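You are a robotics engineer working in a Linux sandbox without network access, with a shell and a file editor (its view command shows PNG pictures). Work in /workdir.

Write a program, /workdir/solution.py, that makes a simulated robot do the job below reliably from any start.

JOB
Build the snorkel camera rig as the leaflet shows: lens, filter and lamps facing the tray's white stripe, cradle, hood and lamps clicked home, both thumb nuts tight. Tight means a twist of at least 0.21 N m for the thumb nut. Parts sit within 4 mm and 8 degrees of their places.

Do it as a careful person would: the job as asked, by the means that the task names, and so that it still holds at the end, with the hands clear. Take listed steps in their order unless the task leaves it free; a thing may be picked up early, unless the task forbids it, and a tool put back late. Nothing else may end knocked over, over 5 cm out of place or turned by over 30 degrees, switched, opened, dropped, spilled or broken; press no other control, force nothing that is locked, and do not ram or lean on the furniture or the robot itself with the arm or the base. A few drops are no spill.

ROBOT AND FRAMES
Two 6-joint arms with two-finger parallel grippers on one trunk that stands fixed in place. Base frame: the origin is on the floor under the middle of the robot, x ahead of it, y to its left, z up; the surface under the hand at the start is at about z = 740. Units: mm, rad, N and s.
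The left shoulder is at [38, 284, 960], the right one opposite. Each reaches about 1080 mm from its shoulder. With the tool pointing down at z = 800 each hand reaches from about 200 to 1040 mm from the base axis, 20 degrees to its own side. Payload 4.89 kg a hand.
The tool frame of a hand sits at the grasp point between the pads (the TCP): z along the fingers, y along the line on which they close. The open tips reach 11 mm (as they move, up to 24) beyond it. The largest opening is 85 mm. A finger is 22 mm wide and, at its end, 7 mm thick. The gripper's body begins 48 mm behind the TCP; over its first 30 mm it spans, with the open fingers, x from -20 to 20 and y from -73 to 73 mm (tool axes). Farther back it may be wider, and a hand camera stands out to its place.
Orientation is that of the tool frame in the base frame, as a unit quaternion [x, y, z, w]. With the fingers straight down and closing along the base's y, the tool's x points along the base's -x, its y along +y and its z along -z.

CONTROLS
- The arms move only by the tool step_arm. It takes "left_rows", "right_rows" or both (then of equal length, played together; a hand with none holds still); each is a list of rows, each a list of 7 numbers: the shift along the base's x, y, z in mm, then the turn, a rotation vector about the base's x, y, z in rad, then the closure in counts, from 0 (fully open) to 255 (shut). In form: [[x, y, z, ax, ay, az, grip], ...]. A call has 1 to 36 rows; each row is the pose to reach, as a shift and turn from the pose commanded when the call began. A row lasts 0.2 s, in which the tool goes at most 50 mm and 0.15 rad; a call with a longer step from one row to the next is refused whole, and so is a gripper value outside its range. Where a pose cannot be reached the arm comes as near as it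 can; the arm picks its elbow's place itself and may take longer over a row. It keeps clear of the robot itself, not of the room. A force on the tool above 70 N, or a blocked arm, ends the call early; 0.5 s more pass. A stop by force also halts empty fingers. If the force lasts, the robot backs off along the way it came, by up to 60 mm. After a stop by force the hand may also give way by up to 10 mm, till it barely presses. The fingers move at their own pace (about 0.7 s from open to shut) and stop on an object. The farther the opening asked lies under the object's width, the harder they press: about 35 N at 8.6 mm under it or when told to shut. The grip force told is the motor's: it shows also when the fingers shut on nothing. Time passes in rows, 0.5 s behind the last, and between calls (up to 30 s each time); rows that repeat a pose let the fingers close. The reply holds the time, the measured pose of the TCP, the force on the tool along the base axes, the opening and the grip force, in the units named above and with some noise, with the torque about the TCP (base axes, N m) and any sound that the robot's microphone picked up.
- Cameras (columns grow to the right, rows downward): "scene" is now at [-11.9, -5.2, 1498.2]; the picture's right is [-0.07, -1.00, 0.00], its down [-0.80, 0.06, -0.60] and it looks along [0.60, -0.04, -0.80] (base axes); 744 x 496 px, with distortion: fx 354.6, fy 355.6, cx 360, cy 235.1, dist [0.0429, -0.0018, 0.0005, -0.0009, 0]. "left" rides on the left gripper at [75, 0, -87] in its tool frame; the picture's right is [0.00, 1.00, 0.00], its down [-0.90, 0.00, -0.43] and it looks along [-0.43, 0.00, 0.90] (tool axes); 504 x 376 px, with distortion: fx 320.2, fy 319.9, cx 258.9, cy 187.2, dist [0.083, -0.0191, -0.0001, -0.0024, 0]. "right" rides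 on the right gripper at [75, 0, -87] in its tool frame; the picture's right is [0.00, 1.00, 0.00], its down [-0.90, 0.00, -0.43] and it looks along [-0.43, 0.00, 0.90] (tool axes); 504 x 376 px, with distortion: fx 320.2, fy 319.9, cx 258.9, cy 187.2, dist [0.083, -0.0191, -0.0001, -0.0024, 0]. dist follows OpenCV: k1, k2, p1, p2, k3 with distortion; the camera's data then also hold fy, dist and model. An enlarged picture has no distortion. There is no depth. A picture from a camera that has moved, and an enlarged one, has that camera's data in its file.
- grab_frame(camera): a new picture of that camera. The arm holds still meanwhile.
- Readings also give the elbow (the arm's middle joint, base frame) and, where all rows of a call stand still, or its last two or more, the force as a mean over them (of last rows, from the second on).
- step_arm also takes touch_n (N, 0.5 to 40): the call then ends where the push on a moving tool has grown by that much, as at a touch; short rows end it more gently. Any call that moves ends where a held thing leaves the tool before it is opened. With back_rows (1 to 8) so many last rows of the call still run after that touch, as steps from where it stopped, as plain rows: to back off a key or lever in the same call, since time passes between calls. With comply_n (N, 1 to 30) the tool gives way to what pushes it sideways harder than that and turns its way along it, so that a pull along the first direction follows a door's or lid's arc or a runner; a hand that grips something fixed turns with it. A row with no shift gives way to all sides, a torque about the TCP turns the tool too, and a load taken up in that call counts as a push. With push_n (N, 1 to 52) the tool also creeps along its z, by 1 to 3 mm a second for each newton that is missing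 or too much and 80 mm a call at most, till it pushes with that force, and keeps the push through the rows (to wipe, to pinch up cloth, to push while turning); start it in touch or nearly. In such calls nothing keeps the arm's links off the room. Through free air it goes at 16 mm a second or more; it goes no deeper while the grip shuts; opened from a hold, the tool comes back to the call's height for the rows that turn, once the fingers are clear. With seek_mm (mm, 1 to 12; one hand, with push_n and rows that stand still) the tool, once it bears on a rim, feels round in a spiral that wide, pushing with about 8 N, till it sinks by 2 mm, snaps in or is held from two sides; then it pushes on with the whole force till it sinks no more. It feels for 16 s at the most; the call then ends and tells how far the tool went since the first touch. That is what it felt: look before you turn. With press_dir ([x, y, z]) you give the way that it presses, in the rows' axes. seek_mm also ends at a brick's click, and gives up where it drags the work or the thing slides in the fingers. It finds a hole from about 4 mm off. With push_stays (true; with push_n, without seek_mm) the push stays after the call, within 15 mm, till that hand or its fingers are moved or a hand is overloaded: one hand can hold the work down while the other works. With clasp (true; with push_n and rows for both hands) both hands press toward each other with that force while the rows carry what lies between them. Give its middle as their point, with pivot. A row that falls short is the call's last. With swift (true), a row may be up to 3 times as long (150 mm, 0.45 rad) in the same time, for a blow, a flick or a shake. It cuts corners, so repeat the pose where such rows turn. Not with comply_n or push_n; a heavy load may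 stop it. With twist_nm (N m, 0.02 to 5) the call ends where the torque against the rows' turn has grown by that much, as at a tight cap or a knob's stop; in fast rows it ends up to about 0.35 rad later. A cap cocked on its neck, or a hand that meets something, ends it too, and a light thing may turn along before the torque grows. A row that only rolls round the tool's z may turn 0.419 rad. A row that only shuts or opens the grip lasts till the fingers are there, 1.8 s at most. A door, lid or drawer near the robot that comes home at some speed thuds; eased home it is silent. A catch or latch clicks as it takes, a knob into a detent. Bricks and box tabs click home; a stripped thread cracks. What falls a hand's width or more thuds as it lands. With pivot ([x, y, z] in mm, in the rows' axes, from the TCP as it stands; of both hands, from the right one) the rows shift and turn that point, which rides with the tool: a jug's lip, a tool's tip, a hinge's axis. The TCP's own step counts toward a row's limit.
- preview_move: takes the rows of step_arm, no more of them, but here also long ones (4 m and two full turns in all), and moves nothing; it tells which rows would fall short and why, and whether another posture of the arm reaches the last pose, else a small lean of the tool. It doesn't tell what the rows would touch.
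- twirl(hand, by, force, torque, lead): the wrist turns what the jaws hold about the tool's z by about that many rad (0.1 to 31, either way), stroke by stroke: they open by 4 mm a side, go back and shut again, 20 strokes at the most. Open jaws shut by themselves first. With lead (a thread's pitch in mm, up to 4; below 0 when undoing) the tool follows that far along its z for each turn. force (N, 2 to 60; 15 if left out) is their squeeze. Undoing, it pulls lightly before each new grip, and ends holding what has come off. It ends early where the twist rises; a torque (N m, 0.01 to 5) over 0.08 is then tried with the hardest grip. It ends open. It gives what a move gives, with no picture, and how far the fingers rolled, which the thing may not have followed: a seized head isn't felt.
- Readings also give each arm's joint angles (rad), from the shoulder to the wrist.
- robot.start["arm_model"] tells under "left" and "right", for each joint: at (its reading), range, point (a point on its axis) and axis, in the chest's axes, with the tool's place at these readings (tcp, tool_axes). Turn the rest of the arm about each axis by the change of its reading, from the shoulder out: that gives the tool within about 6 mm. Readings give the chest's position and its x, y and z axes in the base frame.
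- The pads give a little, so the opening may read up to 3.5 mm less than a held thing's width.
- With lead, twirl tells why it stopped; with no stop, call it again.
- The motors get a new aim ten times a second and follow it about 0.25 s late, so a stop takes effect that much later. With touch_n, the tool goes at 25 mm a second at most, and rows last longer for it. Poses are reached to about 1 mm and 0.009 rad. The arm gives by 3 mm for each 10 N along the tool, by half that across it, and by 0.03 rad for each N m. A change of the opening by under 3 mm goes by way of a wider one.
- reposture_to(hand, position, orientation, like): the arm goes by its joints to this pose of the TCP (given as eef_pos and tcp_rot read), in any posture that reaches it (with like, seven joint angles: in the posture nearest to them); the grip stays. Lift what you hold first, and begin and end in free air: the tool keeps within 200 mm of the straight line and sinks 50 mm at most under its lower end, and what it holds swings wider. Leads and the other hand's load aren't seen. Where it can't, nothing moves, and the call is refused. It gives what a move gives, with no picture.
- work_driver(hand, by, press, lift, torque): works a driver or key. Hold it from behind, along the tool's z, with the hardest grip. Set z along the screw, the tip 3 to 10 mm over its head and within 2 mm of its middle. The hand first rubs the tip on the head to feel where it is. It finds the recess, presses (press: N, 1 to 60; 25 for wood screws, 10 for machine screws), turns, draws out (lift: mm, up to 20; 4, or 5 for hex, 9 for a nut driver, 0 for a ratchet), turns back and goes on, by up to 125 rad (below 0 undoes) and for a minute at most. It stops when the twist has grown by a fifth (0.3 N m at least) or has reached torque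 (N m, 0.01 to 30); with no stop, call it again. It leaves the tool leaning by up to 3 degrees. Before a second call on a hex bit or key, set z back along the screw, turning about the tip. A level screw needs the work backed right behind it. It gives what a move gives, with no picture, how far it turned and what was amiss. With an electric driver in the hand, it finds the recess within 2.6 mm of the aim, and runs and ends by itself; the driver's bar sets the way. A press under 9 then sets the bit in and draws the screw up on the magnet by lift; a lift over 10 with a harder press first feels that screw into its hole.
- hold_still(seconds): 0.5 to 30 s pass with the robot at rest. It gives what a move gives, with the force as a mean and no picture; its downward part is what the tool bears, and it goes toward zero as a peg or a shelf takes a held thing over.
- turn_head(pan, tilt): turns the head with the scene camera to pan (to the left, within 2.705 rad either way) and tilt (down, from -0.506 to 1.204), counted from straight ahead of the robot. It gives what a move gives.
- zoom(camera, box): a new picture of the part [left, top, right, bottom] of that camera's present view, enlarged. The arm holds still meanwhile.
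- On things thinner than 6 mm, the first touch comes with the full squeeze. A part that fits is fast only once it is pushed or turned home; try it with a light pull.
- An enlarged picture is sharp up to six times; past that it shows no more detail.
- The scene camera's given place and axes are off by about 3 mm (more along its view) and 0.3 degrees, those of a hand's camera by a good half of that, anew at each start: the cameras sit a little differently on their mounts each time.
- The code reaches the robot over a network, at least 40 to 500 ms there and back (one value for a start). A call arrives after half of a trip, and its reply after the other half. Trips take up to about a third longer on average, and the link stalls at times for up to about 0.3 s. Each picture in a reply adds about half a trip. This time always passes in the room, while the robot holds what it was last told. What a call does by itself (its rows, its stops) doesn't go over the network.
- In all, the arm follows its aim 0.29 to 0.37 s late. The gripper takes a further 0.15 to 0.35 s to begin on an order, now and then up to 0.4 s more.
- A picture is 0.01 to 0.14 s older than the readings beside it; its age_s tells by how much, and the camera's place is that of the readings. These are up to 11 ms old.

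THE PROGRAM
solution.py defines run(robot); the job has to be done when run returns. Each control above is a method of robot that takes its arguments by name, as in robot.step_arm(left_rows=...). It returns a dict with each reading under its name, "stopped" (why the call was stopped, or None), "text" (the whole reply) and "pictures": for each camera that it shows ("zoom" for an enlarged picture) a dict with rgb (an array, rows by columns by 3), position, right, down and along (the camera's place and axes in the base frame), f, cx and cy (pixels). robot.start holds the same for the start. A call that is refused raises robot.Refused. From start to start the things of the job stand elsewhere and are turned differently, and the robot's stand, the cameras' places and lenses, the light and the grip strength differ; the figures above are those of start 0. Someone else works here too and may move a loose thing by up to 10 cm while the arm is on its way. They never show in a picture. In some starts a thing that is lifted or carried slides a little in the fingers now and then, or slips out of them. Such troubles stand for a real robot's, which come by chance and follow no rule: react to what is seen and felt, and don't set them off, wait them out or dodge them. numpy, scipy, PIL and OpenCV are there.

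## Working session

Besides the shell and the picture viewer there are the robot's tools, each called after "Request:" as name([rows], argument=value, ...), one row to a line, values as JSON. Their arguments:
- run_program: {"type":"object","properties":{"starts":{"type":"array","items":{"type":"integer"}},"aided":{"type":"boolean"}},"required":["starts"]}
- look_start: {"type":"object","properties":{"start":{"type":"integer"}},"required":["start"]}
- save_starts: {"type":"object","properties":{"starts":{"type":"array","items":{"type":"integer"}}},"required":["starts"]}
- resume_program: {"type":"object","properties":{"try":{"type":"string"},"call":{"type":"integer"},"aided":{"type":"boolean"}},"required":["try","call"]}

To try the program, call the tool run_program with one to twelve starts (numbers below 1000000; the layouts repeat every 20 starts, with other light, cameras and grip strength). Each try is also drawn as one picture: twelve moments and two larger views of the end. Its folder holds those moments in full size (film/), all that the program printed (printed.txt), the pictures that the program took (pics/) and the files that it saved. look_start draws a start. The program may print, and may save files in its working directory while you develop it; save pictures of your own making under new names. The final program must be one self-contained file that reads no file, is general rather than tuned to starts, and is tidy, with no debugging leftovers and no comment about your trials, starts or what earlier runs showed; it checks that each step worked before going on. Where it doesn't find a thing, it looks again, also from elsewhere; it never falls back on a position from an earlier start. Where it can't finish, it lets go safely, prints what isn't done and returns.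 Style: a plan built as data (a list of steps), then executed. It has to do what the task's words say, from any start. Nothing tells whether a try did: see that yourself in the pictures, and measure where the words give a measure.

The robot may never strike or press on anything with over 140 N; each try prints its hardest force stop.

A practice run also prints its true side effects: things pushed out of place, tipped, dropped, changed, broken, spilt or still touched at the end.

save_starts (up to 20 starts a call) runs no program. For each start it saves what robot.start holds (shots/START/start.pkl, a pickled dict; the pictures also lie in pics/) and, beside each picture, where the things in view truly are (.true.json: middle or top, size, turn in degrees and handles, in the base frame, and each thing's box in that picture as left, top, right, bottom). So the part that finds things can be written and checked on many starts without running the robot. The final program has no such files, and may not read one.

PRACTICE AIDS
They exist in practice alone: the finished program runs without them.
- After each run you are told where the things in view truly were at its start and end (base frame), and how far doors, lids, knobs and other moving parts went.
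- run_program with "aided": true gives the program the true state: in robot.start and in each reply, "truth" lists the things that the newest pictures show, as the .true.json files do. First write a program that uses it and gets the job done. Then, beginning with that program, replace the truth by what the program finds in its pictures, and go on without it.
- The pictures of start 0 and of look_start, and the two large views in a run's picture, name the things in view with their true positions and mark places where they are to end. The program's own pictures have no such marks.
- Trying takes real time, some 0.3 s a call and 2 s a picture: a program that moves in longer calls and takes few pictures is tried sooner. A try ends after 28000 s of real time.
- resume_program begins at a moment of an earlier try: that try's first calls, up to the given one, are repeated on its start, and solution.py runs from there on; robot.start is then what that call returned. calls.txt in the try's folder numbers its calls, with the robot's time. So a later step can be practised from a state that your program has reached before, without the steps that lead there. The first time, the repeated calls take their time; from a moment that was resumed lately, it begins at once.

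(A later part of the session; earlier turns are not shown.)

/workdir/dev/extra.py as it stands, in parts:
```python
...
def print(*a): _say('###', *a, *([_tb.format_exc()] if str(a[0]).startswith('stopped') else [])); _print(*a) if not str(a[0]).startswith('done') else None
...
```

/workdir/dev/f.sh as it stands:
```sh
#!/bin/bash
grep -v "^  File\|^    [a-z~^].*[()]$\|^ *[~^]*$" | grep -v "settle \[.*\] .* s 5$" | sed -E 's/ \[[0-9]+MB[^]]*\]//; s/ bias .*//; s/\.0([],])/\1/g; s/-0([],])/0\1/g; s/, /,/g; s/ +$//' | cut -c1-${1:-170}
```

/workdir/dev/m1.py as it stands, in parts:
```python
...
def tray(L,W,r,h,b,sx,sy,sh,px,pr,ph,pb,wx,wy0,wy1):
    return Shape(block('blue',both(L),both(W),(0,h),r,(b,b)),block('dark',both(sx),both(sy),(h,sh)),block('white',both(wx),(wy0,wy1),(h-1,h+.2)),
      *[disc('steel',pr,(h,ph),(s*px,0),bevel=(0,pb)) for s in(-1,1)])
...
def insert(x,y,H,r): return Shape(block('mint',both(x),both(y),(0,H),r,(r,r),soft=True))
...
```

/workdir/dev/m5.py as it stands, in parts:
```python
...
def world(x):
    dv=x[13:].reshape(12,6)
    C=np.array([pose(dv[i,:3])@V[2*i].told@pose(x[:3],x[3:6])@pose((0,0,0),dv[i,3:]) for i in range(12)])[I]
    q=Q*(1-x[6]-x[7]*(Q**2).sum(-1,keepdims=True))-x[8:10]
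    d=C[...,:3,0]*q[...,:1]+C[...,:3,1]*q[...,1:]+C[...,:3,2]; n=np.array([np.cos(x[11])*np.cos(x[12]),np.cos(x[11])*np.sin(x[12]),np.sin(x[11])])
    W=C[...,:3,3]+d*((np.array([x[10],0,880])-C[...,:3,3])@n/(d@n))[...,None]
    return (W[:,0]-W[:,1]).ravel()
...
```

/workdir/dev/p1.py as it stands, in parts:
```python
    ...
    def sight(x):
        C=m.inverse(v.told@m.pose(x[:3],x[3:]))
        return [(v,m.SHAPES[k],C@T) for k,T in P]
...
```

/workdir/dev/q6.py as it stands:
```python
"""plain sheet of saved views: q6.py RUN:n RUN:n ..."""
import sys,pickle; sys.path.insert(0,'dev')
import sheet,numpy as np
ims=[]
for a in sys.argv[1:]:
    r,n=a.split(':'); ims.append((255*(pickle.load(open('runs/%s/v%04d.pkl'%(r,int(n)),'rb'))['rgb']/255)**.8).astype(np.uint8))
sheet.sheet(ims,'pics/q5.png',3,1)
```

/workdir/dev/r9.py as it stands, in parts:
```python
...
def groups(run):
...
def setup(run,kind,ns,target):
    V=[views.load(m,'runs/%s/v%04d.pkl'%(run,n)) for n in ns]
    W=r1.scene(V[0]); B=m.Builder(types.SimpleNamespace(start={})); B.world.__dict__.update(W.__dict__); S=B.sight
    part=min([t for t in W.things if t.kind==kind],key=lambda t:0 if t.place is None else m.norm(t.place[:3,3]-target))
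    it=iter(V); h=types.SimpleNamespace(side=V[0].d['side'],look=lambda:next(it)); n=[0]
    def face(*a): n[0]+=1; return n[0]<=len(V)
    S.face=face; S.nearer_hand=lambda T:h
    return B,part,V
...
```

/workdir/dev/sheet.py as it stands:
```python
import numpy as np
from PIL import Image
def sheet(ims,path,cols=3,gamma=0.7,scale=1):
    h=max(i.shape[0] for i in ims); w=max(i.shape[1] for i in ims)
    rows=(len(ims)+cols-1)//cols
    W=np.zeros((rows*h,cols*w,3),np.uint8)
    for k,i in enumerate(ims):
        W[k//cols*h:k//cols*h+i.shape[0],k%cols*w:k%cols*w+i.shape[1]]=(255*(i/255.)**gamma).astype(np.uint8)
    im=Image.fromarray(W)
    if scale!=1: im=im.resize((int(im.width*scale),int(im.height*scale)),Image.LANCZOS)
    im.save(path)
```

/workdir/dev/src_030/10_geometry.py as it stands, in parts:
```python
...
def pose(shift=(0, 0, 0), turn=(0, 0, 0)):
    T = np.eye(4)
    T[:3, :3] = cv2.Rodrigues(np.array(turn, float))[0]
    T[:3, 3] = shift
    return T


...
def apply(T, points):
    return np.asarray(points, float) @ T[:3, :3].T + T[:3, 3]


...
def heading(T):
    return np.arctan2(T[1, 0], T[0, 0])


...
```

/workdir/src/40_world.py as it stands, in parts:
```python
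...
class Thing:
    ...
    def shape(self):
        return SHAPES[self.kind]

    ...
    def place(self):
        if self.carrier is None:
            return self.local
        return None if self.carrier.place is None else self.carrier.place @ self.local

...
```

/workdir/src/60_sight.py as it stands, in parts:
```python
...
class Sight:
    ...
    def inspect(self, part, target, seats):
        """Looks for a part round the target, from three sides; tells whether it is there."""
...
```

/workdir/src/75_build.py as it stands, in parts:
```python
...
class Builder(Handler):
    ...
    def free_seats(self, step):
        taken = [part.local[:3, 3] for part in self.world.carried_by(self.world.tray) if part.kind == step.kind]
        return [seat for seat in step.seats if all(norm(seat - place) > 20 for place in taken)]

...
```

Request:
run_program(starts=[8,15,11,9,17,4,3,6], aided=true)

```text
start 8: the program ran to its end; ended at 2098 s after 701 calls; force stops 0; side effects: none; picture: runs/031_start8/film.png
truly, at the start (base frame, mm): camera tray middle [719.0, 60.0, 822.0], turned -90.0 degrees; snorkel camera middle [678.0, 288.0, 761.0], turned 102.0 degrees; anti-fog insert middle [718.0, 384.0, 766.0], turned -101.0 degrees; dive filter middle [681.0, 391.0, 775.0], turned -101.0 degrees; bridge bar middle [844.0, 124.0, 745.0], turned -90.0 degrees; trim weight middle [675.0, -140.0, 746.0], turned -103.0 degrees; hand grip middle [873.0, -332.0, 776.0], turned -179.0 degrees; foam float middle [816.0, -419.0, 754.0], turned 40.0 degrees; trim weight middle [616.0, -21.0, 746.0], turned -113.0 degrees; hand grip middle [762.0, -247.0, 776.0], turned 122.0 degrees; foam float middle [512.0, -18.0, 754.0], turned -174.0 degrees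; housing cradle middle [552.0, 131.0, 752.0], turned -8.0 degrees; housing hood middle [740.0, 516.0, 771.0], turned 148.0 degrees; thumb nut middle [949.0, -218.0, 747.0], turned 43.0 degrees; dive lamp middle [834.0, -239.0, 761.0], turned 95.0 degrees; thumb nut middle [765.0, -154.0, 747.0], turned -32.0 degrees
truly, at the end (base frame, mm): camera tray middle [719.0, 60.0, 822.0], turned -90.0 degrees; snorkel camera middle [720.0, 67.0, 785.0], turned -90.0 degrees; anti-fog insert middle [720.0, 28.0, 784.0], turned -90.0 degrees; dive filter middle [692.0, 66.0, 799.0], turned -91.0 degrees; bridge bar middle [718.0, 60.0, 843.0], turned 90.0 degrees; trim weight middle [719.0, 178.0, 760.0], turned -103.0 degrees; hand grip middle [718.0, -58.0, 802.0], turned -163.0 degrees; foam float middle [719.0, -58.0, 862.0], turned 155.0 degrees; trim weight middle [719.0, -58.0, 760.0], turned -128.0 degrees; hand grip middle [720.0, 178.0, 802.0], turned 151.0 degrees; foam float middle [720.0, 177.0, 862.0], turned 127.0 degrees; housing cradle middle [719.0, 60.0, 766.0], turned -90.0 degrees; housing hood middle [715.0, 60.0, 795.0], turned -90.0 degrees; thumb nut middle [719.0, -58.0, 883.0], turned 31.0 degrees; dive lamp middle [717.0, -58.0, 917.0], turned -90.0 degrees; thumb nut middle [719.0, 178.0, 883.0], turned -49.0 degrees
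bar: the bar is no longer in the left hand
float: the float is no longer in the left hand
float: the float is no longer in the right hand
nut: the nut is no longer in the left hand
lamp: the lamp is no longer in the left hand

start 15: the program ran to its end; ended at 1757 s after 626 calls; force stops 0; side effects: none; picture: runs/031_start15/film.png
truly, at the start (base frame, mm): camera tray middle [430.0, 2.0, 822.0], turned 159.0 degrees; snorkel camera middle [545.0, 469.0, 761.0], turned -67.0 degrees; anti-fog insert middle [760.0, 420.0, 766.0], turned -52.0 degrees; dive filter middle [730.0, 396.0, 775.0], turned -52.0 degrees; bridge bar middle [669.0, 109.0, 745.0], turned 111.0 degrees; trim weight middle [477.0, -245.0, 746.0], turned 102.0 degrees; hand grip middle [617.0, -87.0, 776.0], turned -74.0 degrees; foam float middle [692.0, -105.0, 754.0], turned 26.0 degrees; trim weight middle [652.0, -288.0, 746.0], turned -25.0 degrees; hand grip middle [692.0, -186.0, 776.0], turned 133.0 degrees; foam float middle [648.0, -430.0, 754.0], turned -97.0 degrees; housing cradle middle [426.0, 267.0, 752.0], turned -62.0 degrees; housing hood middle [424.0, 498.0, 771.0], turned 173.0 degrees; thumb nut middle [513.0, -343.0, 747.0], turned -67.0 degrees; dive lamp middle [777.0, -206.0, 761.0], turned -25.0 degrees; thumb nut middle [798.0, -315.0, 747.0], turned -120.0 degrees
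truly, at the end (base frame, mm): camera tray middle [430.0, 3.0, 822.0], turned 159.0 degrees; snorkel camera middle [435.0, 1.0, 785.0], turned 159.0 degrees; anti-fog insert middle [399.0, 14.0, 784.0], turned 160.0 degrees; dive filter middle [445.0, 25.0, 799.0], turned 159.0 degrees; bridge bar middle [430.0, 3.0, 843.0], turned 159.0 degrees; trim weight middle [319.0, 45.0, 760.0], turned 67.0 degrees; hand grip middle [319.0, 45.0, 802.0], turned -8.0 degrees; foam float middle [319.0, 45.0, 862.0], turned -10.0 degrees; trim weight middle [540.0, -39.0, 760.0], turned 46.0 degrees; hand grip middle [540.0, -39.0, 802.0], turned 146.0 degrees; foam float middle [540.0, -39.0, 862.0], turned -103.0 degrees; housing cradle middle [430.0, 3.0, 766.0], turned 160.0 degrees; housing hood middle [431.0, 7.0, 795.0], turned 159.0 degrees; thumb nut middle [540.0, -39.0, 883.0], turned -38.0 degrees; dive lamp middle [320.0, 47.0, 917.0], turned 159.0 degrees; thumb nut middle [319.0, 45.0, 883.0], turned -90.0 degrees
bar: the bar is no longer in the left hand
nut: the nut is no longer in the right hand
lamp: the lamp is no longer in the left hand
lamp: the lamp is no longer in the right hand

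start 11: the program ran to its end; ended at 1283 s after 441 calls; force stops 0; side effects: none; picture: runs/031_start11/film.png
truly, at the start (base frame, mm): camera tray middle [579.0, -53.0, 822.0], turned -76.0 degrees; snorkel camera middle [735.0, 77.0, 761.0], turned 76.0 degrees; anti-fog insert middle [735.0, 239.0, 766.0], turned -65.0 degrees; dive filter middle [700.0, 223.0, 775.0], turned -65.0 degrees; bridge bar middle [823.0, -138.0, 745.0], turned 83.0 degrees; trim weight middle [567.0, -305.0, 746.0], turned -38.0 degrees; hand grip middle [904.0, -279.0, 776.0], turned -60.0 degrees; foam float middle [788.0, -366.0, 754.0], turned -70.0 degrees; trim weight middle [717.0, -192.0, 746.0], turned -47.0 degrees; hand grip middle [756.0, -7.0, 776.0], turned 177.0 degrees; foam float middle [545.0, -418.0, 754.0], turned 168.0 degrees; housing cradle middle [541.0, 380.0, 752.0], turned 117.0 degrees; housing hood middle [538.0, 172.0, 771.0], turned -103.0 degrees; thumb nut middle [684.0, -471.0, 747.0], turned -40.0 degrees; dive lamp middle [761.0, -506.0, 761.0], turned 42.0 degrees; thumb nut middle [691.0, -317.0, 747.0], turned -109.0 degrees
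truly, at the end (base frame, mm): camera tray middle [579.0, -53.0, 822.0], turned -76.0 degrees; snorkel camera middle [577.0, -48.0, 785.0], turned -76.0 degrees; anti-fog insert middle [586.0, -85.0, 784.0], turned -76.0 degrees; dive filter middle [551.0, -54.0, 799.0], turned -76.0 degrees; bridge bar middle [578.0, -53.0, 843.0], turned -76.0 degrees; trim weight middle [551.0, 61.0, 760.0], turned -31.0 degrees; hand grip middle [550.0, 62.0, 802.0], turned -37.0 degrees; foam float middle [606.0, -168.0, 862.0], turned -145.0 degrees; trim weight middle [607.0, -169.0, 760.0], turned -78.0 degrees; hand grip middle [607.0, -167.0, 802.0], turned 175.0 degrees; foam float middle [550.0, 61.0, 862.0], turned -74.0 degrees; housing cradle middle [579.0, -53.0, 766.0], turned -76.0 degrees; housing hood middle [575.0, -54.0, 795.0], turned -76.0 degrees; thumb nut middle [551.0, 61.0, 883.0], turned -100.0 degrees; dive lamp middle [761.0, -506.0, 761.0], turned 42.0 degrees; thumb nut middle [607.0, -168.0, 883.0], turned -121.0 degrees
bar: the bar is no longer in the right hand
nut: the nut is no longer in the right hand

start 9: the program ran to its end; ended at 687 s after 321 calls; force stops 0; side effects: none; picture: runs/031_start9/film.png
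truly, at the start (base frame, mm): camera tray middle [487.0, 13.0, 822.0], turned 68.0 degrees; snorkel camera middle [685.0, 259.0, 761.0], turned 112.0 degrees; anti-fog insert middle [772.0, 377.0, 766.0], turned -75.0 degrees; dive filter middle [735.0, 367.0, 775.0], turned -75.0 degrees; bridge bar middle [732.0, -16.0, 745.0], turned -89.0 degrees; trim weight middle [664.0, -54.0, 746.0], turned 107.0 degrees; hand grip middle [776.0, -208.0, 776.0], turned -162.0 degrees; foam float middle [646.0, 42.0, 754.0], turned -102.0 degrees; trim weight middle [541.0, -337.0, 746.0], turned 59.0 degrees; hand grip middle [726.0, -292.0, 776.0], turned -59.0 degrees; foam float middle [511.0, -208.0, 754.0], turned -14.0 degrees; housing cradle middle [644.0, 142.0, 752.0], turned 8.0 degrees; housing hood middle [428.0, 322.0, 771.0], turned 97.0 degrees; thumb nut middle [850.0, -352.0, 747.0], turned -72.0 degrees; dive lamp middle [640.0, -139.0, 761.0], turned 20.0 degrees; thumb nut middle [661.0, -454.0, 747.0], turned -75.0 degrees
truly, at the end (base frame, mm): camera tray middle [487.0, 13.0, 822.0], turned 68.0 degrees; snorkel camera middle [483.0, 7.0, 785.0], turned 68.0 degrees; anti-fog insert middle [499.0, 44.0, 784.0], turned 69.0 degrees; dive filter middle [510.0, -2.0, 799.0], turned 68.0 degrees; bridge bar middle [487.0, 13.0, 843.0], turned -112.0 degrees; trim weight middle [531.0, 123.0, 760.0], turned 40.0 degrees; hand grip middle [442.0, -97.0, 802.0], turned -63.0 degrees; foam float middle [750.0, -24.0, 754.0], turned -113.0 degrees; trim weight middle [443.0, -96.0, 760.0], turned -173.0 degrees; hand grip middle [530.0, 123.0, 802.0], turned -19.0 degrees; foam float middle [511.0, -208.0, 754.0], turned -14.0 degrees; housing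 cradle middle [487.0, 13.0, 766.0], turned 68.0 degrees; housing hood middle [490.0, 12.0, 795.0], turned 68.0 degrees; thumb nut middle [850.0, -352.0, 747.0], turned -72.0 degrees; dive lamp middle [640.0, -139.0, 761.0], turned 20.0 degrees; thumb nut middle [661.0, -454.0, 747.0], turned -75.0 degrees
grip: the grip is no longer in the right hand
bar: the bar is no longer in the right hand

start 17: the program ran to its end; ended at 510 s after 239 calls; force stops 0; side effects: none; picture: runs/031_start17/film.png
truly, at the start (base frame, mm): camera tray middle [625.0, 79.0, 822.0], turned 82.0 degrees; snorkel camera middle [758.0, 139.0, 761.0], turned -98.0 degrees; dive filter middle [795.0, 408.0, 775.0], turned -61.0 degrees; bridge bar middle [877.0, 96.0, 745.0], turned -78.0 degrees; trim weight middle [602.0, -387.0, 746.0], turned 144.0 degrees; hand grip middle [773.0, -18.0, 776.0], turned -45.0 degrees; foam float middle [783.0, -317.0, 754.0], turned 89.0 degrees; trim weight middle [608.0, -267.0, 746.0], turned 100.0 degrees; hand grip middle [909.0, -219.0, 776.0], turned -14.0 degrees; foam float middle [834.0, -126.0, 754.0], turned 120.0 degrees; housing cradle middle [506.0, 324.0, 752.0], turned -98.0 degrees; housing hood middle [686.0, 296.0, 771.0], turned 106.0 degrees; thumb nut middle [757.0, -182.0, 747.0], turned -25.0 degrees; dive lamp middle [703.0, -331.0, 761.0], turned -132.0 degrees; thumb nut middle [771.0, -469.0, 747.0], turned 92.0 degrees; dive lamp middle [783.0, 254.0, 761.0], turned 158.0 degrees
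truly, at the end (base frame, mm): camera tray middle [656.0, 53.0, 844.0], turned 19.0 degrees; snorkel camera middle [766.0, 148.0, 761.0], turned -98.0 degrees; dive filter middle [795.0, 408.0, 775.0], turned -61.0 degrees; bridge bar middle [877.0, 96.0, 745.0], turned -78.0 degrees; trim weight middle [602.0, -387.0, 746.0], turned 144.0 degrees; hand grip middle [773.0, -18.0, 776.0], turned -45.0 degrees; foam float middle [783.0, -317.0, 754.0], turned 89.0 degrees; trim weight middle [608.0, -267.0, 746.0], turned 100.0 degrees; hand grip middle [909.0, -219.0, 776.0], turned -14.0 degrees; foam float middle [834.0, -126.0, 754.0], turned 120.0 degrees; housing cradle middle [620.0, -120.0, 752.0], turned 1.0 degrees; housing hood middle [686.0, 296.0, 771.0], turned 106.0 degrees; thumb nut middle [757.0, -182.0, 747.0], turned -25.0 degrees; dive lamp middle [703.0, -331.0, 761.0], turned -132.0 degrees; thumb nut middle [771.0, -469.0, 747.0], turned 92.0 degrees; dive lamp middle [783.0, 254.0, 761.0], turned 158.0 degrees
cradle: the cradle is no longer in the left hand
cradle: the tray is not where it was
cradle: the tray is not where it was
cradle: the tray is not where it was
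cradle: the tray is not where it was
cradle: the tray is not where it was
FAILED cradle Stuck('found no way to mount the cradle')

start 4: the program ran to its end; ended at 199 s after 62 calls; force stops 0; side effects: none; picture: runs/031_start4/film.png
truly, at the start (base frame, mm): camera tray middle [719.0, 60.0, 822.0], turned -90.0 degrees; snorkel camera middle [977.0, 338.0, 761.0], turned -91.0 degrees; anti-fog insert middle [903.0, 365.0, 766.0], turned -84.0 degrees; dive filter middle [865.0, 362.0, 775.0], turned -84.0 degrees; bridge bar middle [828.0, -22.0, 745.0], turned -85.0 degrees; trim weight middle [703.0, -147.0, 746.0], turned 121.0 degrees; hand grip middle [894.0, 77.0, 776.0], turned 91.0 degrees; foam float middle [616.0, -24.0, 754.0], turned 74.0 degrees; trim weight middle [806.0, -327.0, 746.0], turned 72.0 degrees; hand grip middle [569.0, -129.0, 776.0], turned -64.0 degrees; foam float middle [676.0, -282.0, 754.0], turned 138.0 degrees; housing cradle middle [758.0, 316.0, 752.0], turned -103.0 degrees; housing hood middle [655.0, 460.0, 771.0], turned -156.0 degrees; thumb nut middle [878.0, -372.0, 747.0], turned 106.0 degrees; dive lamp middle [652.0, -365.0, 761.0], turned 175.0 degrees; thumb nut middle [596.0, -214.0, 747.0], turned -154.0 degrees
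truly, at the end (base frame, mm): camera tray middle [719.0, 60.0, 822.0], turned -90.0 degrees; snorkel camera middle [977.0, 338.0, 761.0], turned -91.0 degrees; anti-fog insert middle [903.0, 365.0, 766.0], turned -84.0 degrees; dive filter middle [865.0, 362.0, 775.0], turned -84.0 degrees; bridge bar middle [828.0, -22.0, 745.0], turned -85.0 degrees; trim weight middle [703.0, -147.0, 746.0], turned 121.0 degrees; hand grip middle [894.0, 77.0, 776.0], turned 91.0 degrees; foam float middle [616.0, -24.0, 754.0], turned 74.0 degrees; trim weight middle [806.0, -327.0, 746.0], turned 72.0 degrees; hand grip middle [569.0, -129.0, 776.0], turned -64.0 degrees; foam float middle [676.0, -282.0, 754.0], turned 138.0 degrees; housing cradle middle [719.0, 60.0, 767.0], turned -91.0 degrees; housing hood middle [655.0, 460.0, 771.0], turned -156.0 degrees; thumb nut middle [878.0, -372.0, 747.0], turned 106.0 degrees; dive lamp middle [652.0, -365.0, 761.0], turned 175.0 degrees; thumb nut middle [596.0, -214.0, 747.0], turned -154.0 degrees
cradle: the cradle is no longer in the left hand
FAILED cradle Stuck('found no way to mount the cradle')

start 3: the program ran to its end; ended at 716 s after 322 calls; force stops 0; side effects: none; picture: runs/031_start3/film.png
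truly, at the start (base frame, mm): camera tray middle [651.0, -140.0, 822.0], turned 10.0 degrees; snorkel camera middle [705.0, 13.0, 761.0], turned -88.0 degrees; anti-fog insert middle [738.0, 220.0, 766.0], turned -67.0 degrees; dive filter middle [703.0, 205.0, 775.0], turned -67.0 degrees; bridge bar middle [430.0, 24.0, 745.0], turned -96.0 degrees; trim weight middle [653.0, -341.0, 746.0], turned -87.0 degrees; hand grip middle [587.0, -317.0, 776.0], turned -112.0 degrees; foam float middle [811.0, -364.0, 754.0], turned 137.0 degrees; trim weight middle [727.0, -410.0, 746.0], turned 172.0 degrees; hand grip middle [837.0, -439.0, 776.0], turned 103.0 degrees; foam float middle [777.0, 8.0, 754.0], turned 170.0 degrees; housing cradle middle [531.0, -10.0, 752.0], turned -154.0 degrees; housing hood middle [453.0, 347.0, 771.0], turned 169.0 degrees; thumb nut middle [686.0, -261.0, 747.0], turned 34.0 degrees; dive lamp middle [594.0, -414.0, 761.0], turned 97.0 degrees; thumb nut middle [417.0, -340.0, 747.0], turned 5.0 degrees
truly, at the end (base frame, mm): camera tray middle [651.0, -140.0, 822.0], turned 10.0 degrees; snorkel camera middle [645.0, -142.0, 785.0], turned 10.0 degrees; anti-fog insert middle [683.0, -133.0, 784.0], turned 10.0 degrees; dive filter middle [649.0, -167.0, 799.0], turned 10.0 degrees; bridge bar middle [430.0, 24.0, 745.0], turned -96.0 degrees; trim weight middle [653.0, -341.0, 746.0], turned -87.0 degrees; hand grip middle [587.0, -317.0, 776.0], turned -112.0 degrees; foam float middle [811.0, -364.0, 754.0], turned 137.0 degrees; trim weight middle [727.0, -410.0, 746.0], turned 172.0 degrees; hand grip middle [837.0, -439.0, 776.0], turned 103.0 degrees; foam float middle [777.0, 8.0, 754.0], turned 170.0 degrees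; housing cradle middle [651.0, -140.0, 766.0], turned 10.0 degrees; housing hood middle [652.0, -143.0, 795.0], turned 11.0 degrees; thumb nut middle [686.0, -261.0, 747.0], turned 34.0 degrees; dive lamp middle [594.0, -414.0, 761.0], turned 97.0 degrees; thumb nut middle [417.0, -340.0, 747.0], turned 5.0 degrees
cradle: the cradle is no longer in the left hand
hood: the hood is no longer in the right hand
hood: the hood has moved
filter: the filter is no longer in the left hand

start 6: the program ran to its end; ended at 808 s after 331 calls; force stops 0; side effects: none; picture: runs/031_start6/film.png
truly, at the start (base frame, mm): camera tray middle [669.0, 10.0, 822.0], turned -90.0 degrees; snorkel camera middle [477.0, 14.0, 761.0], turned -169.0 degrees; anti-fog insert middle [753.0, 374.0, 766.0], turned -91.0 degrees; dive filter middle [714.0, 375.0, 775.0], turned -91.0 degrees; bridge bar middle [842.0, 91.0, 745.0], turned -91.0 degrees; trim weight middle [575.0, -75.0, 746.0], turned -116.0 degrees; hand grip middle [773.0, -27.0, 776.0], turned -81.0 degrees; foam float middle [446.0, -69.0, 754.0], turned 68.0 degrees; trim weight middle [736.0, -385.0, 746.0], turned 38.0 degrees; hand grip middle [732.0, -176.0, 776.0], turned -164.0 degrees; foam float middle [903.0, -306.0, 754.0], turned 22.0 degrees; housing cradle middle [451.0, 217.0, 752.0], turned -30.0 degrees; housing hood middle [926.0, 298.0, 771.0], turned -142.0 degrees; thumb nut middle [734.0, -242.0, 747.0], turned 147.0 degrees; dive lamp middle [942.0, -424.0, 761.0], turned -6.0 degrees; thumb nut middle [615.0, -312.0, 747.0], turned 38.0 degrees
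truly, at the end (base frame, mm): camera tray middle [669.0, 10.0, 822.0], turned -90.0 degrees; snorkel camera middle [669.0, 17.0, 785.0], turned -90.0 degrees; anti-fog insert middle [668.0, -23.0, 784.0], turned -90.0 degrees; dive filter middle [642.0, 16.0, 799.0], turned -89.0 degrees; bridge bar middle [842.0, 91.0, 745.0], turned -91.0 degrees; trim weight middle [669.0, 128.0, 760.0], turned -138.0 degrees; hand grip middle [773.0, -27.0, 776.0], turned -81.0 degrees; foam float middle [446.0, -69.0, 754.0], turned 68.0 degrees; trim weight middle [669.0, -108.0, 760.0], turned 50.0 degrees; hand grip middle [732.0, -176.0, 776.0], turned -164.0 degrees; foam float middle [903.0, -306.0, 754.0], turned 22.0 degrees; housing cradle middle [669.0, 10.0, 766.0], turned -90.0 degrees; housing hood middle [665.0, 10.0, 795.0], turned -90.0 degrees; thumb nut middle [734.0, -242.0, 747.0], turned 147.0 degrees; dive lamp middle [942.0, -424.0, 761.0], turned -6.0 degrees; thumb nut middle [615.0, -312.0, 747.0], turned 38.0 degrees
cradle: the cradle is no longer in the left hand
insert: the insert is no longer in the left hand
filter: the filter is no longer in the left hand
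weight: the weight is no longer in the right hand
weight: the weight is no longer in the left hand
```

```bash
cd /workdir; cat runs/031_start17/log.txt | dev/f.sh 170 | grep -v "^    \[(" | awk '/=== drop/{f=1} f' | head -64; echo; cat runs/031_start4/log.txt | dev/f.sh 170 | grep -v "^    \[(" | awk '/=== drop/{f=1} f' | head -50
```

```text
=== drop cradle 45 [1,-1.3,130.6]
  39 98s l n1 [625.6,79.7,903.9] F [0,0,0] w 54.0 cradle@[0.98,-1.42,130.5]
  40 99s l n3 [625.6,79.7,903.9] F [0,0,0] w 54.0 cradle@[0.98,-1.42,130.5]
  41 101s l n1 [625.6,79.7,903.9] F [0,0,0] w 0.0 cradle@[0.98,-1.42,130.5]
### cradle: the cradle is no longer in the left hand
> recover
> survey
  42 105s l n15 [398.6,599.1,1080.2] F [-1,0,0] w 0.0
> measure_tray left
  48 114s l n14 [568.6,87.9,1000.5] F [0,-1,0] w 0.0
  49 look measure_tray
     settle ['tray'] d [-0.6,0.71,0] [0,0,0.002] share 0.68 s 3.0
> find_part cradle
> inspect cradle
  50 118s l n14 [399.6,598.2,1081.2] F [0,0,0] w 0.0
  51 122s r n17 [901.8,-152.9,919.5] F [0,-1,0] w 85.4
  52 look inspect
  53 125s r n6 [895.5,-188.2,922.3] F [0,-1,-1] w 85.4
  54 look inspect
  55 128s r n9 [925.4,-229.8,920.5] F [-1,0,-1] w 85.4
  56 look inspect
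    round [949,-181,755] False [([625,79,766],82,0)]
> inspect cradle
  57 140s r n16 [398.9,-600.4,1080] F [0,1,0] w 85.4
  58 144s l n16 [650.9,128.7,916.5] F [0,-1,0] w 85.2
  59 look inspect
  60 148s l n14 [572.9,99.4,915.1] F [0,-2,0] w 85.2
  61 look inspect
  62 152s l n14 [614,24.2,916.5] F [0,0,0] w 85.2
  63 look inspect
    round [625,80,752] True [624.9,79.2,765.5] up [0,0,1] x [0.13,0.99,0] UPSET [([625,79,766],82,0)]
> resume cradle cradle
> pick cradle left tilt 0 effort 1.0 w 39.6
  64 166s l n18 [621.7,69.4,869.3] F [0,0,0] w 56.1
  65 168s l n5 [622.5,78.5,858.9] F [-1,0,-1] w 56.1
> confirm left cradle
  66 look confirm
     settle ['cradle'] d [1.55,0.64,0] [0,0,0.003] share 0.73 s 1.0
  67 169s l n2 [625.7,78.6,858.7] F [0,0,0] w 56.1
  68 172s l n6 [625.7,77.9,803.6] F [-1,0,0] w 56.1  {'touch_n': 7}
> confirm left cradle
  69 look confirm
     settle ['cradle'] d [0.01,-0.7,0] [0,0,-0.001] share 0.73 s 1.0
  70 174s l n2 [624.8,78,787.1] F [1,0,1] w 56.1  {'touch_n': 7}
  71 175s l n1 [624.8,79.1,787.3] F [1,0,-1] w 56.1
  72 177s l n1 [625,78.8,787.6] F [0,0,0] w 39.7    {'heard': 'snap'}
  73 180s l n10 [625,78.8,787.6] F [-3,1,11] w 39.7 cradle@[0.16,-1.54,14] {'push_n': 10}
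  74 182s l n10 [625,78.8,787.6] F [-4,2,19] w 39.7 cradle@[0.16,-1.54,14] {'push_n': 20}
> tug
  75 185s l n10 [625,78.8,787.6] F [1,0,0] w 39.7 cradle@[0.16,-1.54,14] {'touch_n': 6}
  76 187s l n3 [625,78.8,787.6] F [0,0,1] w 39.7 cradle@[0.16,-1.54,14]
  77 188s l n10 [624.9,78.9,787.6] F [-1,0,-1] w 39.7 cradle@[0.24,-1.42,14] {'touch_n': 6} TOUCH
  78 189s l n3 [624.9,78.9,787.6] F [0,0,0] w 39.7 cradle@[0.24,-1.42,14]
  79 191s l n10 [625.1,79.1,787.6] F [-1,1,-1] w 39.7 cradle@[0.47,-1.59,14] {'touch_n': 6} TOUCH
  80 192s l n3 [625.1,79.1,787.6] F [0,1,0] w 39.7 cradle@[0.47,-1.59,14]
  81 194s l n10 [625.1,79.1,787.6] F [0,-1,-1] w 39.7 cradle@[0.47,-1.59,14] {'touch_n': 6} TOUCH
  82 195s l n3 [625.1,79.1,787.6] F [0,0,0] w 39.7 cradle@[0.47,-1.59,14]
  83 196s l n10 [625.1,79.1,787.6] F [0,1,0] w 39.7 cradle@[0.47,-1.59,14] {'touch_n': 6} TOUCH
  84 198s l n3 [625.1,79.1,787.6] F [-3,0,0] w 39.7 cradle@[0.47,-1.59,14]
  85 199s l n10 [625.2,79.1,787.6] F [-1,0,0] w 39.7 cradle@[0.48,-1.69,14] {'touch_n': 6} TOUCH
  86 200s l n3 [625.2,79.1,787.6] F [0,0,0] w 39.7 cradle@[0.48,-1.69,14]
  87 202s l n10 [625.2,79.1,787.6] F [-1,0,0] w 39.7 cradle@[0.48,-1.69,14] {'touch_n': 6} TOUCH
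  88 204s l n3 [625.2,79.1,787.6] F [0,0,1] w 39.7 cradle@[0.48,-1.69,14]
  89 205s l n10 [625,79.6,787.6] F [-4,1,0] w 39.7 cradle@[0.95,-1.43,14] {'touch_n': 6} TOUCH

=== drop cradle 25 [1.2,0,111]
  38 106s l n1 [718.9,59.8,885.8] F [0,0,0] w 54.8 cradle@[1.13,-0.01,111]   {'heard': 'thud'}
  39 108s l n3 [718.9,59.8,885.8] F [1,0,1] w 54.8 cradle@[1.13,-0.01,111]
  40 110s l n1 [718.9,59.7,885.9] F [0,0,0] w 0.0 cradle@[1.23,-0.01,111.1]
### cradle: the cradle is no longer in the left hand
> recover
> survey
  41 114s l n16 [399.2,600.8,1082.4] F [0,0,0] w 0.0
> measure_tray left
  47 127s l n15 [659.5,57.5,999.2] F [0,0,1] w 0.0
  48 look measure_tray
     settle ['tray'] d [0.36,-0.66,0] [0,0,0] share 0.71 s 3.0
> find_part cradle
> inspect cradle
  49 131s l n14 [628.4,342.9,922.1] F [0,-1,0] w 85.1
  50 look inspect
  51 136s l n14 [563.6,288.9,919.6] F [1,0,0] w 85.1
  52 look inspect
  53 141s l n14 [627.2,232.6,920] F [0,0,0] w 85.1
  54 look inspect
    round [619,287,755] True [718.4,58.9,768.6] up [0.04,0,1] x [-0.04,-1,0.04] UPSET [([719,60,767],-91,0)]
> inspect cradle
  55 154s l n18 [705,149.1,929.3] F [0,0,0] w 85.1
  56 157s l n10 [741.7,109.2,934.7] F [0,0,0] w 85.1
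  57 look inspect
  58 162s l n14 [666.9,75.8,934.1] F [1,1,1] w 85.1
  59 look inspect
  60 167s l n14 [706.9,6,933.2] F [0,0,-1] w 85.1
  61 look inspect
    round [718,59,769] True [718.7,60.1,752.4] up [0,0,-1] x [0.02,1,0] UPSET [([719,60,767],-91,0)]
> resume cradle cradle
     resume False
> salvage cradle
     salvage False
> resume cradle cradle
     resume False
> salvage cradle
     salvage False
> shove cradle
     shove False
> resume cradle cradle
     resume False
> salvage cradle
     salvage False
> shove cradle
     shove False
Traceback (most recent call last):
<run_path>.Stuck: found no way to mount the cradle
=== FAILED cradle Stuck('found no way to mount the cradle')
> withdraw
```

```bash
cd /workdir; export OMP_NUM_THREADS=1 OPENBLAS_NUM_THREADS=1; cat > /tmp/t1.py <<'EOF'
import sys,glob,os; sys.path.insert(0,'dev')
import r9,numpy as np
m=r9.m
wd=m.will_do; st=m.settle; last=[0]
def s2(*a):
    r=st(*a); last[0]=(r[0],a[1]); return r
m.settle=s2
def w(score,area,share):
    T,sh=last[0]; print('   score/area %.2f area %.0f share %.2f merit %.2f'%(score/(area+1e-9),area,share,(1+score/(area+1e-9))*share),wd(score,area,share),np.round(m.apply(T,sh.middle),1),np.round(T[2,:3],2),round(np.degrees(m.heading(T)))); return wd(score,area,share)
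m.will_do=w
for run,kinds in [a.split(':') for a in sys.argv[1:]]:
    for kind,ns,target in r9.groups(run):
        if kind not in kinds: continue
        B,part,V=r9.setup(run,kind,ns,target)
        seats=[B.world.tray.place@m.pose(s) for st_ in m.PLAN if st_.kind==kind for s in B.free_seats(st_)]
        print(run,ns,B.sight.inspect(part,target,seats),None if part.place is None else (np.round(m.apply(part.place,part.shape.middle),1),np.round(part.place[2,:3],2)))
EOF
cp /tmp/t1.py dev/r11.py; python dev/r11.py 031_start4:cradle | tail -17; python dev/q6.py 031_start4:57 031_start4:59 031_start4:61
```

```text
   score/area 1.15 area 13244 share 0.53 merit 1.14 True [717.   61.5 777.2] [-0.16  0.23 -0.96] 86
   score/area 1.13 area 19200 share 0.65 merit 1.39 True [719.   58.  767.6] [-0.04 -0.01  1.  ] 88
   score/area 1.06 area 17079 share 0.44 merit 0.90 True [720.6  56.3 752.4] [-0.  0.  1.] -99
031_start4 [50, 52, 54] True (array([718.4,  58.9, 768.6]), array([ 0.04, -0.  ,  1.  ]))
   score/area 1.82 area 96537 share 0.67 merit 1.89 True [718.6  59.9 766.8] [-0. -0.  1.] -91
   score/area 1.82 area 96533 share 0.67 merit 1.88 True [718.6  59.9 766.7] [-0. -0.  1.] -91
   score/area 1.82 area 96843 share 0.66 merit 1.86 True [718.6  59.9 766.7] [-0.  0.  1.] -91
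   score/area 1.82 area 96536 share 0.67 merit 1.89 True [718.5  59.9 766.8] [-0. -0.  1.] -91
   score/area 1.83 area 96579 share 0.62 merit 1.75 True [719.   59.9 766.7] [-0. -0.  1.] 89
   score/area 1.84 area 96415 share 0.70 merit 1.98 True [718.6  60.  753.4] [ 0.  0. -1.] 89
   score/area 1.83 area 96583 share 0.62 merit 1.76 True [719.   59.9 766.7] [-0. -0.  1.] 89
   score/area 1.78 area 98347 share 0.45 merit 1.25 True [716.4  60.5 760.8] [ 0.03 -0.27 -0.96] 88
   score/area 1.85 area 97289 share 0.43 merit 1.23 True [719.1  62.6 765.6] [-0.06 -0.01  1.  ] 89
   score/area 1.81 area 96767 share 0.65 merit 1.84 True [718.6  59.9 766.7] [-0.  0.  1.] -91
   score/area 1.86 area 94864 share 0.69 merit 1.98 True [719.   60.  753.3] [-0. -0. -1.] -91
   score/area 1.85 area 95598 share 0.69 merit 1.97 True [718.7  60.1 752.4] [-0. -0. -1.] 89
031_start4 [57, 59, 61] True (array([718.7,  60.1, 752.4]), array([-0., -0., -1.]))
```

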